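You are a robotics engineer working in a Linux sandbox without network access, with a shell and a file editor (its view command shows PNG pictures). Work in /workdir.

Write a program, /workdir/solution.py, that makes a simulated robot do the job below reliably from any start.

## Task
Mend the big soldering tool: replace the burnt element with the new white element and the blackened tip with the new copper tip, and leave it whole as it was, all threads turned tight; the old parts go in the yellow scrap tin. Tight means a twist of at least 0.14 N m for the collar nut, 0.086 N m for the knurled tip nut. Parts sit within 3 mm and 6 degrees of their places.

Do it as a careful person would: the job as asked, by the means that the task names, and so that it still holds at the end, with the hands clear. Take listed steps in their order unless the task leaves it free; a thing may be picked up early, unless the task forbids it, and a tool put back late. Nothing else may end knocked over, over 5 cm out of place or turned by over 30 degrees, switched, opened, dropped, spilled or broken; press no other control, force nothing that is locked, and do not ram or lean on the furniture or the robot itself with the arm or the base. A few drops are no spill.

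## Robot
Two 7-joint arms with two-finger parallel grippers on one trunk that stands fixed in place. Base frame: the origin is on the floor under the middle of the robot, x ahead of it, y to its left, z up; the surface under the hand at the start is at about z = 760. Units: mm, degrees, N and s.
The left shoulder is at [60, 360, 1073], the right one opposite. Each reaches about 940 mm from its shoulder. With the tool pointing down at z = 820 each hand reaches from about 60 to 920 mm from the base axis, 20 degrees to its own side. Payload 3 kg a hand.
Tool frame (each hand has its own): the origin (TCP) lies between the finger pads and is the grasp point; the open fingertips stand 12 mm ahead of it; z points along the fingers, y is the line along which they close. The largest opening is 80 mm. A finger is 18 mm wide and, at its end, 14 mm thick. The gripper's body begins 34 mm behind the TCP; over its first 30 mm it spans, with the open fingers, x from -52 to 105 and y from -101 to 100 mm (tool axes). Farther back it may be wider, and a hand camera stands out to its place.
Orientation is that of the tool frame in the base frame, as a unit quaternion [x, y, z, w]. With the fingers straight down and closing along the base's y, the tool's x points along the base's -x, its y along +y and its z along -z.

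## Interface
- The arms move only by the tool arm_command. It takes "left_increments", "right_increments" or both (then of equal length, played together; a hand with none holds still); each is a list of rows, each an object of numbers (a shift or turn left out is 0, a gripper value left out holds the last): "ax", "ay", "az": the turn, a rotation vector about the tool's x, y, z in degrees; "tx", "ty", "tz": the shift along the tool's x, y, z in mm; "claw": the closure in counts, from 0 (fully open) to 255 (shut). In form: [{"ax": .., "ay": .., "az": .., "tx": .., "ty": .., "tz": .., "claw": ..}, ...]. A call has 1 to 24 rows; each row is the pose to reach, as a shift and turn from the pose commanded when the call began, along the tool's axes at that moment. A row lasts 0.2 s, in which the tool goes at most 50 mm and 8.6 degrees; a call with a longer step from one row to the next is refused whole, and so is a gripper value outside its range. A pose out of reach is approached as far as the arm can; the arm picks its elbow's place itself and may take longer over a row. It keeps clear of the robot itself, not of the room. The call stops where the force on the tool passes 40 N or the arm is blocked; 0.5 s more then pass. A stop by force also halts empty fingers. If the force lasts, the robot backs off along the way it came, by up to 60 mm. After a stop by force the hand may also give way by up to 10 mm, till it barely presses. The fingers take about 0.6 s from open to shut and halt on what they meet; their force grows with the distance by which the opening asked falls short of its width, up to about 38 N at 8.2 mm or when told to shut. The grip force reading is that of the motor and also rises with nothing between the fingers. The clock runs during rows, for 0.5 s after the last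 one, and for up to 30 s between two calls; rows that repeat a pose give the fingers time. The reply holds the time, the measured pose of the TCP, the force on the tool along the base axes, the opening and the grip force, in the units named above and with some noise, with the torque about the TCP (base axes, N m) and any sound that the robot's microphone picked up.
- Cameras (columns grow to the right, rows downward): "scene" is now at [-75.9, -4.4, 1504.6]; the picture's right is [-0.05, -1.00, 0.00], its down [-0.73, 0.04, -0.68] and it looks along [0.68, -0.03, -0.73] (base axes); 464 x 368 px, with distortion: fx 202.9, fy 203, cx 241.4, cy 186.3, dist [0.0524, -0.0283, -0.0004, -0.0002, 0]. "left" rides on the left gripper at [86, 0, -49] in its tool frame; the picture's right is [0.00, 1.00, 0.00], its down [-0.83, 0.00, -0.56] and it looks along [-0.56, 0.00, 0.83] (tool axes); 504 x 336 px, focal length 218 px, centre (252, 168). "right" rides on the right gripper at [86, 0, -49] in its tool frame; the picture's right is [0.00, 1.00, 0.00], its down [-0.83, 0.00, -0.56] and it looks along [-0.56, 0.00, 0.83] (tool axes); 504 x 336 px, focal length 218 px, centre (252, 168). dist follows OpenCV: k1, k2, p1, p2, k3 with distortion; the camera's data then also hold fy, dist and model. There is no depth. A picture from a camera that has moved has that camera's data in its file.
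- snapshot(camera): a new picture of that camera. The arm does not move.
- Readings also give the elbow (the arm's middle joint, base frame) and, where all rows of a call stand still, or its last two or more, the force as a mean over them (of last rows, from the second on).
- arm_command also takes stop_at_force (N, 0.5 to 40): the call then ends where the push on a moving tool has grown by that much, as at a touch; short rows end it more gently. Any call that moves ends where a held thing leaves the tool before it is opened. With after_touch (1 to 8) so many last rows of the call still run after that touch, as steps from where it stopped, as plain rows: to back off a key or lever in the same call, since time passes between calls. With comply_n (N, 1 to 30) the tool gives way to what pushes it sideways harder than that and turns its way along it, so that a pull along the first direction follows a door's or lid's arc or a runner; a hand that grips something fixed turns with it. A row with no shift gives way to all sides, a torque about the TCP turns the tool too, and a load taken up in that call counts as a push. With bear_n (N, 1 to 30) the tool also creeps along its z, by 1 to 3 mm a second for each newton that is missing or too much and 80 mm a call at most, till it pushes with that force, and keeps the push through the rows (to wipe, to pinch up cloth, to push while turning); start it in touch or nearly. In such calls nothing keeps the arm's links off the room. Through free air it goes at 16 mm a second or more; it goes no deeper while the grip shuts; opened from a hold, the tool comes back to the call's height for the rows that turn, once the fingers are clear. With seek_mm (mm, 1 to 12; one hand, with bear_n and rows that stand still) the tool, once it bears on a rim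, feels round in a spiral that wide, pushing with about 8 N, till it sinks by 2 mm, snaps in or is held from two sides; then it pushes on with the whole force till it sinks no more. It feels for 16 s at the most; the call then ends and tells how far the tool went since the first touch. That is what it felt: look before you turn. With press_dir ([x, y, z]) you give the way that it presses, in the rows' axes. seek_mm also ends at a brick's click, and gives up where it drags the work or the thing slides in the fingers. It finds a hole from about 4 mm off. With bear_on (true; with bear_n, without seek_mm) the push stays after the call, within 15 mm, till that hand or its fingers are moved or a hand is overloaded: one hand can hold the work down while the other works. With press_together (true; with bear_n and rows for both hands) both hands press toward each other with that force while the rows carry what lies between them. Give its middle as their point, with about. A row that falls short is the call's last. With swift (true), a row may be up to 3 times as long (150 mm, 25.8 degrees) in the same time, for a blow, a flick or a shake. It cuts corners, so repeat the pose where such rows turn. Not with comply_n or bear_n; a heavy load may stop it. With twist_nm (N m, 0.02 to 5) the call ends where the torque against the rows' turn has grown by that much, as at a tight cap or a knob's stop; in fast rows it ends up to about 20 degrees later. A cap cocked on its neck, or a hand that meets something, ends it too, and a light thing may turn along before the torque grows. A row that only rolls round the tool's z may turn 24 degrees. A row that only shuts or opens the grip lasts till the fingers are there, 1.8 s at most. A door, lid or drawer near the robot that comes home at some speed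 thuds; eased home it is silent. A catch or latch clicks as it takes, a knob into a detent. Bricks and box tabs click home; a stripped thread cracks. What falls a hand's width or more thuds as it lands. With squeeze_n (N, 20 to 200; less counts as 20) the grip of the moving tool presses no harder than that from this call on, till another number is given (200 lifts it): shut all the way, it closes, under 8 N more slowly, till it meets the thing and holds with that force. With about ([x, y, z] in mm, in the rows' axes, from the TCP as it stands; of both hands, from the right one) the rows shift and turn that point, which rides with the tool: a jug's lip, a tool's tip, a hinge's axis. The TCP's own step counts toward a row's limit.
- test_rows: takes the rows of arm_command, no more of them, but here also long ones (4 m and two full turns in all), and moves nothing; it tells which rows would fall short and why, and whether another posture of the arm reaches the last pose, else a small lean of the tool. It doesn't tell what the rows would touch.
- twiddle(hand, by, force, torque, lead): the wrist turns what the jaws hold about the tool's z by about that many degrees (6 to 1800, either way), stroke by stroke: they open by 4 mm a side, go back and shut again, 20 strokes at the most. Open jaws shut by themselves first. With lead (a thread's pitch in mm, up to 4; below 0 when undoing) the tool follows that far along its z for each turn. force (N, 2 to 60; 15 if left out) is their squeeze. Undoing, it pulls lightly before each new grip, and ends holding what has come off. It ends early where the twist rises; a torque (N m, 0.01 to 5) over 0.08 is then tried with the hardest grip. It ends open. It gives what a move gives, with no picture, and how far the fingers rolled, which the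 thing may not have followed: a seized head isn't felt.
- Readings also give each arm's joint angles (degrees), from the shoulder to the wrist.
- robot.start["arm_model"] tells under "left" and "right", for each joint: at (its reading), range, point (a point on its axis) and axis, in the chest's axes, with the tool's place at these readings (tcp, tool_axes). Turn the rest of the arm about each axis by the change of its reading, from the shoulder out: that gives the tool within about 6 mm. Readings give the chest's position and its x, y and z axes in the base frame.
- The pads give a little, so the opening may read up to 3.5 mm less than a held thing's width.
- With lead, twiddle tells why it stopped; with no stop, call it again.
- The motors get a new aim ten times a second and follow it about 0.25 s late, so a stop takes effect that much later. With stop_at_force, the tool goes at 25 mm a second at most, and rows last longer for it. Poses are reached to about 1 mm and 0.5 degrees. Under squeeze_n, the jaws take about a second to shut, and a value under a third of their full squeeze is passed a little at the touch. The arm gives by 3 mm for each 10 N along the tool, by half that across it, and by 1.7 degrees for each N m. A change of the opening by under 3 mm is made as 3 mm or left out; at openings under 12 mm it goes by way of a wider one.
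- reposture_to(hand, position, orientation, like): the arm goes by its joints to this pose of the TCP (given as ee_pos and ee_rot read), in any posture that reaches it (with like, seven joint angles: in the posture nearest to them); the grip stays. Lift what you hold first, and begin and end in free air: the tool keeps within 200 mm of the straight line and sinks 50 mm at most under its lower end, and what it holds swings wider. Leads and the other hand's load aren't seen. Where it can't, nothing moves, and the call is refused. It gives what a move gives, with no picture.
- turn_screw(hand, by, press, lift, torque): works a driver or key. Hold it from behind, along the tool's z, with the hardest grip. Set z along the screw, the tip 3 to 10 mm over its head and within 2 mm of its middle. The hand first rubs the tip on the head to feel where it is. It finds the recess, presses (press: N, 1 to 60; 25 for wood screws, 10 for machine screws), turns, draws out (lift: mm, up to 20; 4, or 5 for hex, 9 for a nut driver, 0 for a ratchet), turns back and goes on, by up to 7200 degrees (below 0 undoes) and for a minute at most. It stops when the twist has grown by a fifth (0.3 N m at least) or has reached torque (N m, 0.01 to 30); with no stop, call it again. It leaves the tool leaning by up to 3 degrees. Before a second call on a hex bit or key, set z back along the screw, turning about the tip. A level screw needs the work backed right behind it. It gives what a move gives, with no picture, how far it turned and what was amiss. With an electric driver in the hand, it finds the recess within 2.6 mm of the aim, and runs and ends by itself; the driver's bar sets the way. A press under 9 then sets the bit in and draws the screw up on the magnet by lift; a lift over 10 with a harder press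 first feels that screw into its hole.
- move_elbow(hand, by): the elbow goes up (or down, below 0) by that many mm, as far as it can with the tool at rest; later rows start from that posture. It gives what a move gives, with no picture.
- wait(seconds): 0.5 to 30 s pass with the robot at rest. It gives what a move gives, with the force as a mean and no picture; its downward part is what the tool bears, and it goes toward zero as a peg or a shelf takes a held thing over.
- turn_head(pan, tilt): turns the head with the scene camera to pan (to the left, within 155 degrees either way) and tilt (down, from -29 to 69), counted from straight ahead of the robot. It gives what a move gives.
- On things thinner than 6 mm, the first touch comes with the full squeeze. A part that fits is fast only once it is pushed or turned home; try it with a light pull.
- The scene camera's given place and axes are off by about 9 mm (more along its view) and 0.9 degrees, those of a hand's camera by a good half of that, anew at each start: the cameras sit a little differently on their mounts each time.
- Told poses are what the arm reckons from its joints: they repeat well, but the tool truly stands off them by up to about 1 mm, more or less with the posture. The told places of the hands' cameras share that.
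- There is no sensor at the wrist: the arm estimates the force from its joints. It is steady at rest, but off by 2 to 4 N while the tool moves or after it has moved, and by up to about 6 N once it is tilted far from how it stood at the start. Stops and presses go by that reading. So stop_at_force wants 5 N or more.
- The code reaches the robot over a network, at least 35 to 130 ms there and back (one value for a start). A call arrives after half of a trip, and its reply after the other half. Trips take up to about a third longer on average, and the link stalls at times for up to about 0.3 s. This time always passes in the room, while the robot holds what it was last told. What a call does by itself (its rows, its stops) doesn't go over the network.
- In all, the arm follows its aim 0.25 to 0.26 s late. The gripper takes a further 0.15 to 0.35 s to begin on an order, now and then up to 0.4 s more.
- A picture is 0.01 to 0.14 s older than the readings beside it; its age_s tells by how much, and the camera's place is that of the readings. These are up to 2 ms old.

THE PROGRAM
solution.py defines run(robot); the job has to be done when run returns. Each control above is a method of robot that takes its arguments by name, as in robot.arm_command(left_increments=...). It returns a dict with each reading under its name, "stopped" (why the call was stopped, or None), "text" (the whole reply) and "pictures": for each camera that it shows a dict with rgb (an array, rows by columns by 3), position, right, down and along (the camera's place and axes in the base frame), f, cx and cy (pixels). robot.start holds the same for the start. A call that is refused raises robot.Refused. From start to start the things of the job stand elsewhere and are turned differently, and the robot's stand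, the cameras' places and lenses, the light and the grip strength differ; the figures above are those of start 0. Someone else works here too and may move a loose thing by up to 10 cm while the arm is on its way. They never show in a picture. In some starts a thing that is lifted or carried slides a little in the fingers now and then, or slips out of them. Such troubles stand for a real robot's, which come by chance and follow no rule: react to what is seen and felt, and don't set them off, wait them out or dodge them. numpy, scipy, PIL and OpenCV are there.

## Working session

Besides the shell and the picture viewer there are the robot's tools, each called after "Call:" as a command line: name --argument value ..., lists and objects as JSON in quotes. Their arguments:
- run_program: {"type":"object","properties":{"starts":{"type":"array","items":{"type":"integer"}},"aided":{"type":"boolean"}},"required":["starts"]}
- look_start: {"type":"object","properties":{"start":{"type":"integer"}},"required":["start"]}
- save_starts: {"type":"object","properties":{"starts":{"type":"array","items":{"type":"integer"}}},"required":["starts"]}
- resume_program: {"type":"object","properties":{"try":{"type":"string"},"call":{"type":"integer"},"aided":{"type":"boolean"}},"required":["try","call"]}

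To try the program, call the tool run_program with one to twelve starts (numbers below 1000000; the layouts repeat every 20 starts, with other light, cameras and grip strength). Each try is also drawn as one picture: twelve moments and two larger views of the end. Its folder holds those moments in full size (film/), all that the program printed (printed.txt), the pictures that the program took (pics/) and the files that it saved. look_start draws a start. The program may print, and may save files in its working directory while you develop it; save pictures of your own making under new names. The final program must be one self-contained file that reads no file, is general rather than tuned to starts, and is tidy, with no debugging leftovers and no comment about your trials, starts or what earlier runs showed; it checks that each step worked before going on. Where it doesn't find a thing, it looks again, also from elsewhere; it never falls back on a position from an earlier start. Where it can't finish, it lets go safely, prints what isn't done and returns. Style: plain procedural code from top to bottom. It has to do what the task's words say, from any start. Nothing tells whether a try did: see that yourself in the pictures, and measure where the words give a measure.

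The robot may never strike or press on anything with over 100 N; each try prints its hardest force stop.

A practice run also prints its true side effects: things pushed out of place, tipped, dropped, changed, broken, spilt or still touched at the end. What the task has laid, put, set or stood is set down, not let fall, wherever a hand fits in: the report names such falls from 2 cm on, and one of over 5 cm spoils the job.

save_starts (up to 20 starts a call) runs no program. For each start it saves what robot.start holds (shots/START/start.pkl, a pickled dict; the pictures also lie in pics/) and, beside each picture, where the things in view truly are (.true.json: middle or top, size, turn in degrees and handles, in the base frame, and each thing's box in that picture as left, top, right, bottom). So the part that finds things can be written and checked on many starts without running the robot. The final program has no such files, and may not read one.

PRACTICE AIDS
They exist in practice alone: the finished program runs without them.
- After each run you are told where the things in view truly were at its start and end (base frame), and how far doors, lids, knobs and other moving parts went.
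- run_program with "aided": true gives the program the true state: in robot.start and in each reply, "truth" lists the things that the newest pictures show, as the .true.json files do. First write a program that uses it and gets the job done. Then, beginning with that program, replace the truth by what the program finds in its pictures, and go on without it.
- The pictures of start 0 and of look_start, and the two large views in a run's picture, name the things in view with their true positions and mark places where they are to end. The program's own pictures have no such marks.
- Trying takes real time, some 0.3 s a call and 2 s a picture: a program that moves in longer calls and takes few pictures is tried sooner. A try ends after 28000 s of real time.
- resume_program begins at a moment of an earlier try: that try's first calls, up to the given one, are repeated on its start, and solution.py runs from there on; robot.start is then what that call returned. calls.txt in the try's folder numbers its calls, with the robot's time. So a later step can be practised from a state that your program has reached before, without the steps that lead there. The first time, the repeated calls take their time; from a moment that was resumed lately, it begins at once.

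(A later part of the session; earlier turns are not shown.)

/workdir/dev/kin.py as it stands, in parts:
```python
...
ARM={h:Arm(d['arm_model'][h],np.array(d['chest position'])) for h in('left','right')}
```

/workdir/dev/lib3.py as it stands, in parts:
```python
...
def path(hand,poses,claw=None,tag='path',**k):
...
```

```bash
cd /workdir; awk '/STEP put back barrel/,0' runs/045_start185/log.txt | grep -v "snap\|look<search" | cut -c1-200 | head -30; python3 - <<'E'
import sys; sys.path.insert(0,'/workdir/dev')
from kin import *
print(ARM['right'].rng)
E
```

```text
  # STEP put back barrel, shield and collar
438 rise<rest<straighten_arm p 530.6,-35.1,1035.5 y-10 t0 e 0.2,-0.7,0.7 er 0.2,-0,-0 F 0.1,0.3,-1.2 M 0,0.05,-0.04 w 44.8 g 0.0 J 74,8,-41,116,6,58,40
439 rest<straighten_arm<take p 530.2,-34.2,1159.7 y-10 t0 e -0.2,0.2,-0.3 er 0.1,-0,-0 F -0.2,-1.1,-1.9 M 0.05,0.12,-0.08 w 44.8 g 0.1 J 74,2,-40,103,2,75,44
440 rest<straighten_arm<take p 450,-420.5,1220.5 y0 t0 e 0,-0.5,0.5 er 0,-0.1,0.3 F 0,0.5,-0.9 M -0.19,-0.12,0.21 w 44.8 g 0.0 J 57,-48,-44,124,-31,94,21
441 straighten_arm<take<take p 450.9,-420.2,1220.7 y0 t0 e 0.9,-0.2,0.7 er 0,-0.2,0.2 F 2,-0.8,-0.6 M 0.17,0.11,0.1 w 44.8 g 0.1 J -2,-30,-5,126,-2,84,-7 reposture=1
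442 find_again<take<take p 440.2,-186.9,1034.7 y80 t0 e -1.3,-0.8,-0.1 er -0.1,0.3,0.1 F 0.4,-2.9,-1.5 M 0.23,0.05,0.01 w 28.9 g 0.1 J 23,-20,1,145,0,55,-56
443 look<find_again<take p 439.9,-186.9,871.9 y80 t0 e -1.6,-0.8,0.1 er -0.1,0.2,0.1 F 1,0,-1 M -0.01,-0.06,0.14 w 28.9 g 0.0 J 23,1,1,153,0,26,-55
  # HIGH barrel [-2.6  7.2 -0.3] 0.02 871.8265562019909 79.79347990303918 -10.206520096960816
445 rise<search<find_again p 440.1,-186,1033.8 y80 t0 e -1.4,0.1,-1 er -0.1,0.2,0.1 F 1.3,0.5,-1.5 M -0.08,0.1,0.14 w 28.9 g 0.0 J 23,-20,2,145,1,55,-56
  # SEARCH barrel [ 521.1 -231.2  759.8] 0.22
  # MAKE ROOM barrel []
  # GIVEUP there is no room for the hand round the barrel
452 jaws<release<let_go p 440.2,-186.1,1034.1 y155 t0 e -1.3,0,-0.7 er -0.1,0,0.1 F 0.8,-0.4,0.4 M -0.02,0.06,0.01 w 44.8 g 0.0 J 34,-20,-9,146,-4,54,-127
[[-164.  164.]
 [ -99.   99.]
 [-164.  164.]
 [   6.  174.]
 [-164.  164.]
 [ -33.  179.]
 [-209.  119.]]
```

```bash
cd /workdir; ls src dev old; wc -l src/*.py
```

```text
dev:
aided1.py
aided2.py
aided3.py
build.sh
cal1.py
cal2.py
collar.py
collar2.py
collar3.py
edges.py
exp.sh
exp1.py
exp2.py
exp3.py
exp4.py
exp5.py
exp6.py
final.py
k1.py
k2.py
k3.py
k4.py
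kin.py
last.sh
layouts.py
lib.py
lib0.py
lib1.py
lib2.py
lib3.py
mock.py
mont.py
mounts.pkl
moved.py
movetest.py
names.py
nuttest.py
nutturns.py
parts.pkl
room.py
room2.py
room3.py
room4.py
room5.py
room6.py
short.py
slides.py
slides2.py
sliptest.py
sounds.py
t1.py
t2.py
t3.py
t4.py
v1.py
v2.py
v3.py
v4.py
v5.py
v6.py
v7.py
vload.py

old:
src_025
src_040
src_042
src_044

src:
a_motion.py
b_vision.py
c_find.py
d_bench.py
e_parts.py
f_job.py
z_debug.py
  180 src/a_motion.py
  192 src/b_vision.py
   94 src/c_find.py
  306 src/d_bench.py
  268 src/e_parts.py
  228 src/f_job.py
   48 src/z_debug.py
 1316 total
```

```bash
cd /workdir; cat src/a_motion.py src/d_bench.py
```

```text
"""Mend the soldering tool: new element, new tip, old parts into the scrap tin."""
import math
import re

import cv2
import numpy as np
from scipy import optimize
from scipy.spatial.transform import Rotation

BEARING_GIVE = 0.47  # mm that the commanded pose leads the hand for each N that it bears with
TABLE_GUESS = 760.0
RIGHT_SHOULDER = np.array([60.0, -360.0, 1073.0])
REST = np.array([450.0, -420.0, 1220.0])  # free air before the right shoulder
REST_POSTURE = [0, -25, 0, 125, 0, 80, 0]
UP = np.array([0.0, 0.0, 1.0])

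S = {}  # the robot, its last readings and what is known of the bench


class GiveUp(Exception):
    """The job cannot be carried on."""


class Dropped(Exception):
    """The part has left the fingers."""


# ---------------------------------------------------------------- moving

def heading(yaw):
    return np.array([math.cos(math.radians(yaw)), math.sin(math.radians(yaw)), 0.0])


def bearing(vector):
    return math.degrees(math.atan2(vector[1], vector[0]))


def wrap(angle, period=360.0):
    return (angle + period / 2) % period - period / 2


def level(point, z):
    return np.array([point[0], point[1], z], float)


def attitude(yaw, tilt=0.0):
    """Tool axes with the fingers down, swung by tilt towards the heading yaw."""
    return Rotation.from_euler("ZY", [yaw, -tilt], degrees=True).as_matrix() @ np.diag([-1.0, 1.0, -1.0])


def listen(reply):
    """The push fit of the element snaps as it takes and pops as it comes loose."""
    for sounds in re.findall(r"heard.*", reply["text"]):
        for sound in re.findall(r"snap|pop", sounds):
            S["popped"] = sound == "pop"


def note(reply):
    listen(reply)
    S["pos"] = np.array(reply["right_ee_pos"], float)
    S["rot"] = Rotation.from_quat(reply["right_ee_rot"]).as_matrix()
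    S["force"] = np.array(reply["right_ft_force"], float)
    S["width"] = reply["right_gripper_width"]
    S["reply"] = reply
    return reply


def adopt_measured():
    """Count the following moves from where the hand really is."""
    S["aim"], S["aim_rot"] = S["pos"].copy(), S["rot"].copy()
    S["yaw"] += wrap(bearing(S["rot"][:, 1]) - 90 - S["yaw"])
    S["tilt"] = math.degrees(math.atan2(S["rot"][:, 2] @ heading(S["yaw"]), -S["rot"][2, 2]))


def closure(opening):
    return int(round(255 * (1 - opening / 80)))


def rows_for(poses):
    rows = []
    for point, yaw, tilt in poses:
        shift = S["aim_rot"].T @ (point - S["aim"])
        turn = Rotation.from_matrix(S["aim_rot"].T @ attitude(yaw, tilt)).as_rotvec(degrees=True)
        rows.append(dict(zip(("tx", "ty", "tz", "ax", "ay", "az"), map(float, [*shift, *turn]))))
    return rows


def send(rows, end, **options):
    """Play rows and keep track of the commanded pose. Tells why they stopped, or None."""
    begin = S["aim"]
    reply = note(S["robot"].arm_command(right_increments=rows, **options))
    S["aim"], S["aim_rot"], S["yaw"], S["tilt"] = end
    why = reply["stopped"]
    if why and "row's line" in why and np.linalg.norm(end[0] - begin) > 0.1:
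        way = (end[0] - begin) / np.linalg.norm(end[0] - begin)
        S["aim"] = begin + way * ((S["pos"] - begin) @ way)
    elif why:
        adopt_measured()
    elif "bear_n" in options:
        along = S["aim_rot"][:, 2]
        S["aim"] = S["aim"] + along * ((S["pos"] - S["aim"] - S["force"] * BEARING_GIVE) @ along)
    dbg_move(rows, options)  #DBG
    if "out of reach" in reply["text"]:
        adopt_measured()
        why = "out of reach"
    if S["holding"] and (S["width"] < 3 or "left the tool" in (why or "")):
        raise Dropped
    return why


def follow(poses, opening=None, **options):
    for first in range(0, len(poses), 20):
        part = poses[first:first + 20]
        rows = rows_for(part)
        if opening is not None:
            rows[0]["claw"] = closure(opening)
        point, yaw, tilt = part[-1]
        why = send(rows, (point, attitude(yaw, tilt), yaw, tilt), **options)
        if why:
            return why
    return None


def line(point, yaw=None, tilt=None, step=40.0):
    point = np.array(point, float)
    yaw = S["yaw"] if yaw is None else yaw
    tilt = S["tilt"] if tilt is None else tilt
    turn = math.hypot(yaw - S["yaw"], tilt - S["tilt"])
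    count = max(1, math.ceil(max(np.linalg.norm(point - S["aim"]) / step, turn / 7.5)))
    return [(S["aim"] + (point - S["aim"]) * k, S["yaw"] + (yaw - S["yaw"]) * k, S["tilt"] + (tilt - S["tilt"]) * k)
            for k in np.arange(1, count + 1) / count]


def move(point, yaw=None, tilt=None, step=40.0, **options):
    return follow(line(point, yaw, tilt, step), **options)


def go(point, yaw=None, tilt=None, **options):
    """A move through free air, which nothing may stop."""
    yaw, tilt = S["yaw"] if yaw is None else yaw, S["tilt"] if tilt is None else tilt
    why = move(point, yaw, tilt, **options)
    if why and "left the tool" in why:
        why = move(point, yaw, tilt, **options)
    if why:
        raise GiveUp(f"a move was stopped: {why}")


def settle(point, yaw, tilt=0.0):
    """Go to a pose and work off the lag that the joints' friction leaves."""
    go(point, yaw, tilt)
    for _ in range(3):
        if np.linalg.norm(S["pos"] - point) < 0.45:
            break
        adopt_measured()
        go(point, yaw, tilt)


def roll(angle, **options):
    """Turn about the fingers' own axis; above 0 is anticlockwise from above."""
    count = math.ceil(abs(angle) / 20)
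    rows = [{"az": -angle * (k + 1) / count} for k in range(count)]
    end_rot = S["aim_rot"] @ Rotation.from_euler("z", -angle, degrees=True).as_matrix()
    return send(rows, (S["aim"], end_rot, S["yaw"] + angle, S["tilt"]), **options)


def jaws(opening):
    """Open to that width, or shut with 0. Gives the width reached."""
    if opening:
        S["holding"] = None
    note(S["robot"].arm_command(right_increments=[{"claw": closure(opening)}]))
    dbg_move([opening], {})  #DBG
    return S["width"]


def begin(robot):
    S.clear()
    S.update(robot=robot, yaw=0.0, holding=None, popped=False, places={}, scrap=0, doubts=[],
             mount=np.zeros(6), table=TABLE_GUESS)
    note(robot.start)
    adopt_measured()


# ---------------------------------------------------------------- the bench

# grip: TCP over the foot; width: of the part there; seat: its foot over the bench when built in;
# lead: how far it slides on or in; pull: the most that lifting it may take.
# The barrel carries shield and collar; the head is the barrel with tip, sleeve and tip nut screwed on.
PARTS = {
    "tip nut": dict(shape="tip nut", grip=17.5, width=20.0, seat=172.0, lead=48, pull=9),
    "sleeve": dict(shape="sleeve", grip=17.5, width=11.0, seat=180.0, lead=40, pull=15),
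    "old tip": dict(shape="tip", grip=36.0, width=8.0, seat=162.0, lead=16, pull=30),
    "barrel": dict(shape="barrel", grip=58.0, width=13.3, seat=116.0, lead=65, pull=12),
    "spacer": dict(shape="spacer", grip=23.5, width=27.4, seat=100.0, lead=56, pull=30),
    "old element": dict(shape="element", grip=55.0, width=8.0, seat=90.0, lead=10, pull=38),
    "new element": dict(shape="element", grip=55.0, width=8.0, seat=91.0, lead=10, pull=38),
    "new tip": dict(shape="tip", grip=37.0, width=8.0, seat=161.0, lead=16, pull=30),
    "head": dict(shape="head", grip=71.5, width=20.0, seat=116.0, lead=65, pull=12),
}
LEANING_GRIP = (19.5, -36.0)  # only a leaning hand reaches well down the spacer with its palm clear of the element
TRAVEL = 275.0  # TCP over the bench at which every carried part clears the tool
RACK_HEIGHT = 18.0
COLLAR_FOOT = 91.0
COLLAR_TRAVEL = 7.0  # from tight to free
COLLAR_TIGHT = 0.14  # N m
COLLAR_TILT = -77.0  # a nearly level hand passes under the tip
SWING_BEGIN, SWING_MIDDLE, SWING_END = 62.0, 105.0, 152.0  # turns of that hand, clear of leaflet and joint ends
STROKE_LIFT = (SWING_END - SWING_BEGIN) / 180  # on a pitch of 2 mm
NUT_FOOT = 168.0
NUT_GRIP = 20.6  # for turning, with the palm clear of the tip
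SURE_MATCH = 0.22
TIN_MATCH = 0.45
# Offsets tried in turn where a part catches: along the pads, across them.
NUDGES = [(1, 0), (-1, 0), (0, 1), (0, -1), (2.2, 0), (-2.2, 0), (1.2, 1.2), (-1.2, -1.2), (1.2, -1.2), (-1.2, 1.2),
          (3.5, 0), (-3.5, 0)]
# Spots beside the stand for the parts that go back: towards the leaflet, away from the rack.
SPOTS = [(-60, 180), (-15, 180), (45, 170), (-105, 145), (-60, 125), (-15, 115), (45, 115), (-100, 70), (-105, 190),
         (-105, 0), (-85, -70), (-50, -105), (-95, -130), (-45, -160)]
HAND_ROOM = 110.0  # farther off than this, one part leaves room to grip another


def above(point, height):
    return level(point, S["table"] + height)


def on_tool(height):
    return above(S["axis"], height)


def shape_of(name):
    return SHAPES[PARTS[name]["shape"]]


def standing_shape(name):
    """The outline of a standing part, less what the rack hides."""
    if name.startswith("new"):
        return [(radius, max(height, RACK_HEIGHT - 2)) for radius, height in shape_of(name)[1:]]
    return shape_of(name)


def beyond_tin(points):
    """How far points lie outside the tin, seen from above."""
    return np.maximum(np.abs((points - S["tin"]) @ heading(S["tin yaw"])) - TIN_SIZE[0] / 2,
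                      np.abs((points - S["tin"]) @ heading(S["tin yaw"] + 90)) - TIN_SIZE[1] / 2)


def clearance(point, yaw, tilt=0.0, opening=30.0, apart_from=None):
    """The least gap between the hand at that pose and what stands on the bench."""
    body = [(x, y, z) for z in (-34, -64, -100) for x in (-32, 0, 32) for y in range(-100, 101, 10)]
    body += [(x, y, z) for z in (-34, -64) for x in (-52, 50, 70, 90, 105) for y in (-30, 0, 30)]
    body += [(x, y, z) for z in (-130, -160, -190) for x in (-50, 0, 50) for y in (-50, -20, 20, 50)]
    body += [(x, side * (opening / 2 + out), z) for x in (-9, 9) for side in (-1, 1)
             for out, z in ((0, 12), (14, 12), (18, -10), (35, -30))]
    body = point + np.array(body) @ attitude(yaw, tilt).T
    height = body[:, 2] - S["table"]
    posts = [(S["axis"], 22, 130), (S["axis"], 50, 35)]
    for name, foot in [(name, on_tool(PARTS[name]["seat"])) for name in S["built in"]] + list(S["places"].items()):
        radius, length = np.max(shape_of(name), axis=0)
        if name != apart_from:
            posts.append((foot, radius, foot[2] - S["table"] + length))
    gaps = [np.maximum(np.linalg.norm((body - foot)[:, :2], axis=1) - radius, height - top)
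            for foot, radius, top in posts]
    gaps.append(S["leaflet"] + np.minimum(height * S["lean"], 55) - (body - S["axis"]) @ heading(S["ahead"]))
    if apart_from != "tin":
        gaps.append(np.maximum(beyond_tin(body), height - TIN_SIZE[2]))
    return float(np.min(gaps))


def wrist_can(yaw):
    return -90 <= yaw - S["radial"] <= 180


def grips(name):
    """The ways of holding a part, best first, as TCP over its foot and tilt of the hand."""
    return ([LEANING_GRIP] if name == "spacer" else []) + [(PARTS[name]["grip"], 0.0)]


def held_tilt():
    return S["grip"][1] if S["holding"] else 0.0


def free_yaw(name, foot, grip):
    """The turn of the hand that leaves most room for that grip on a part there, or None if there is no room."""
    point, tilt, opening = foot + grip[0] * UP, grip[1], PARTS[name]["width"] + 16
    gaps = {yaw: min(clearance(point, yaw, tilt, opening, name), clearance(point + 32 * UP, yaw, 0, opening, name), 12)
            for yaw in S["usual yaw"] + np.arange(-180, 181, 15)
            if wrist_can(yaw) and (not tilt or yaw - S["radial"] < 100)}
    yaw = max(gaps, key=lambda yaw: gaps[yaw] - 0.03 * abs(yaw - S["usual yaw"]))
    return yaw if gaps[yaw] > 2 else None


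def roomy_grips(name):
    return [grip for grip in grips(name) if free_yaw(name, S["places"][name], grip) is not None]


def rise():
    """Straight up to travel height; empty fingers turn down on the way."""
    height = S["aim"][2] - S["table"]
    if abs(S["tilt"]) > 5 and height < 125:
        go(above(S["aim"], 130))
    if abs(S["tilt"]) > 1 or height < TRAVEL - 2:
        go(above(S["aim"], max(TRAVEL, height)), S["yaw"], held_tilt())


def rest():
    rise()
    go(level(S["aim"], max(S["aim"][2], REST[2] - 60)))
    go(REST, 0, 0)


def straighten_arm():
    """The shoulder winds up as the arm works. Unwind it in free air before a joint runs out."""
    if abs(S["reply"]["right_joint angles"][2]) > 25:
        rest()
        note(S["robot"].reposture_to(hand="right", position=S["reply"]["right_ee_pos"],
                                     orientation=S["reply"]["right_ee_rot"], like=REST_POSTURE))
        dbg_move([], {"reposture": 1})  #DBG
        adopt_measured()


def over_tool(height, yaw, opening=None):
    """Bring the hand over the tool, no lower than that height, and turn it there."""
    if np.linalg.norm((S["aim"] - S["axis"])[:2]) > 5:
        rise()
    go(on_tool(max(S["aim"][2] - S["table"], height)), opening=opening)
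    go(S["aim"], yaw, 0)


# ---------------------------------------------------------------- finding the things

def photo(camera="right"):
    reply = S["robot"].snapshot(camera=camera)
    listen(reply)
    dbg_snap(reply, camera)  #DBG
    return prepared(reply["pictures"][camera], S["mount"] if camera == "right" else np.zeros(6))


def look(point, yaw, tilt=0.0, **options):
    """A picture from that pose, taken at rest."""
    poses = line(point, yaw, tilt)
    why = follow(poses + poses[-1:] * 2, **options)
    if why:
        raise GiveUp(f"a move was stopped: {why}")
    return photo()


def look_round_tool():
    over_tool(242, S["radial"] + 160)
    return [look(on_tool(242), S["radial"] + turn) for turn in (160, 70, -20)]


def park_left_arm():
    way = np.array([400.0, 400.0, 1200.0]) - S["reply"]["left_ee_pos"]
    way = Rotation.from_quat(S["reply"]["left_ee_rot"]).inv().apply(way)
    count = min(24, math.ceil(np.linalg.norm(way) / 40))
    rows = [dict(zip(("tx", "ty", "tz"), map(float, way * (k + 1) / count))) for k in range(count)]
    note(S["robot"].arm_command(left_increments=rows))


def calibrate_over(middle):
    """Find how the hand camera sits, and the bench top. Gives the pictures and the points seen in them."""
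    S["radial"] = radial = bearing(middle - RIGHT_SHOULDER)
    go(above(middle, 360), radial - 60, 0, opening=80)
    aside = 60 * heading(radial + 30)
    poses = [(0, 350, -60, 0), (1, 300, -60, 0), (-1, 300, -60, 0), (0, 295, -60, 20), (0, 295, -60, -20)]
    poses += [(0, 285, turn, 0) for turn in (-85, -30, 30, 90, 150)]
    views = [look(above(middle + step * aside, height), radial + turn, tilt) for step, height, turn, tilt in poses]
    S["mount"], points = calibrate(views)
    points = points[np.linalg.norm((points - middle)[:, :2], axis=1) < 420]
    S["table"] = table_height(points)
    return [prepared(view, S["mount"]) for view in views], points


def find_tool():
    """Find the tool and the leaflet behind it. Gives the pictures of the bench."""
    for pan in (None, 0, -30, 30):
        if pan is not None:
            rest()
            note(S["robot"].turn_head(pan=pan, tilt=45))
        middle, clarity = spot_tool(photo("scene"), S["table"])
        if clarity < 0.5:
            continue
        views, points = calibrate_over(middle)
        S["axis"], match = locate(views[-5:], SHAPES["tool"], above(middle, COLLAR_FOOT), 75)
        spot, normal, count = leaning_plane(points, S["table"])
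        log("TOOL", "%.2f %.2f" % (clarity, match), count, len(points))  #DBG
        if match > SURE_MATCH and count > 20:
            break
    else:
        raise GiveUp("the soldering tool is not to be seen")
    S["radial"] = bearing(S["axis"] - RIGHT_SHOULDER)
    close = look_round_tool()
    S["axis"] = locate(close, SHAPES["tool"], S["axis"], 3)[0]
    S["nut height"] = height_of(close, NUT_ON_TOOL, on_tool(NUT_FOOT))[0]
    S["table"] = float(np.median([S["table"], S["axis"][2] - COLLAR_FOOT, S["nut height"] - NUT_FOOT]))
    S["ahead"] = bearing(-normal)
    S["leaflet"] = (spot - on_tool(0)) @ normal / (heading(S["ahead"]) @ normal)
    S["lean"] = normal[2] / np.linalg.norm(normal[:2])
    return views


def search(name, around):
    """Look over the bench from above for a standing part that is not where it was expected."""
    rise()
    others = [foot for other, foot in S["places"].items() if other != name] + [S["axis"]]
    others += [] if name.startswith("new") else S["rack holes"]
    for centre, reach in ((around, 75), (around, 150), (S["axis"], 270)):
        views = [look(above(centre, TRAVEL), S["radial"] + turn) for turn in (-60, 30, 120)]
        foot, match = locate(views, standing_shape(name), above(centre, 0), reach, avoid=others)
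        log("SEARCH", name, foot, "%.2f" % match)  #DBG
        if match > SURE_MATCH:
            return foot
    raise GiveUp(f"the {name} is not to be found standing on the bench")


def find_tin():
    """Find the tin from above. Gives how much of its floor is covered."""
    rise()
    sweep = [S["radial"] + turn for turn in (-60, 30, 120)]
    for centre, yaws, reach in ((S["tin"], [S["usual yaw"]], 130), (S["tin"], sweep, 200), (S["axis"], sweep, 300)):
        views = [look(above(centre, TRAVEL), yaw) for yaw in yaws]
        tin, tin_yaw, match = spot_tin(views, above(centre, 0), reach)
        log("TIN", tin, tin_yaw, "%.2f" % match, [tin_filling(view, tin, tin_yaw) for view in views])  #DBG
        if match > TIN_MATCH:
            S["tin"], S["tin yaw"] = tin, tin_yaw
            return tin_filling(views[0], tin, tin_yaw)
    raise GiveUp("the scrap tin is not to be seen")


def survey():
    """Find the tool, the new parts and the tin."""
    S["built in"] = {"tip nut", "sleeve", "old tip", "barrel", "spacer", "old element"}
    park_left_arm()
    views = find_tool()
    guess = spot_copper(views, on_tool(0))
    for name, reach in (("new tip", 8), ("new element", 60)):
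        foot, match = locate(views, standing_shape(name), guess, reach, avoid=S["places"].values())
        log("NEW", name, foot, "%.2f" % match)  #DBG
        S["places"][name] = guess = foot if match > SURE_MATCH - 0.06 else search(name, guess)
    S["rack holes"] = [guess + hole * (S["places"]["new tip"] - guess) for hole in range(4)]
    S["rack side"] = np.sign((guess - S["axis"]) @ heading(S["ahead"] + 90))
    S["usual yaw"] = S["ahead"] + 35 * S["rack side"]
    S["tin"], S["tin yaw"], match = spot_tin(views, on_tool(0))
    log("SURVEY", S["mount"], "table %.1f" % S["table"], "axis", S["axis"], "nut %.1f" % S["nut height"], "ahead %.1f leaflet %.1f" % (S["ahead"], S["leaflet"]), S["tin"], S["tin yaw"], "%.2f" % match)  #DBG
    if match < TIN_MATCH:
        find_tin()


def crosswise_pose(name, foot, yaw):
    """The lowest pose over a part from which the hand can look across its gripping turn and swing back."""
    for height in (112, 145, 175, 205, 235):
        for turn in (90, -90, 70, -70):
            gaps = [clearance(above(foot, height), yaw + turn * share, 0, PARTS[name]["width"] + 16, name)
                    for share in np.linspace(0, 1, 7)]
            if height > shape_of(name)[-1][1] + 40 and wrist_can(yaw + turn) and min(gaps) > 10:
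                return above(foot, height), yaw + turn
    return above(foot, TRAVEL), yaw + (90 if wrist_can(yaw + 90) else -90)


def find_again(name):
    """Measure from two sides where a part stands. Gives the grip for it, or None if it is hemmed in.

    The hand ends over the part, open and turned for that grip.
    """
    shape = standing_shape(name)
    for searches in range(4):
        foot, roomy = S["places"][name], roomy_grips(name)
        if roomy:
            yaw = free_yaw(name, foot, roomy[0])
            point, across = crosswise_pose(name, foot, yaw)
            rise()
            go(above(foot, TRAVEL), across, 0, opening=PARTS[name]["width"] + 16)
            views = [look(point, across)]
            seen, match = locate(views, shape, foot, 8)
            log("HIGH", name, seen - foot, "%.2f" % match, point[2], across, yaw)  #DBG
            if match > SURE_MATCH - 0.04:
                go(point, yaw, 0)
                views.append(look(level(seen, foot[2] + shape[-1][1] + 36), yaw))
                seen, match = locate(views, shape, level(seen, foot[2]), 4)
                log("CLOSE", name, seen, seen - foot, "%.2f" % match, dbg_true(name, seen))  #DBG
                if match > SURE_MATCH:
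                    S["places"][name] = above(seen, 0) if abs(seen[2] - S["table"]) < 4 else seen
                    return roomy[0]
        elif searches:
            return None
        S["places"][name] = search(name, foot)
    raise GiveUp(f"the {name} is not to be seen clearly enough to grip it")
```

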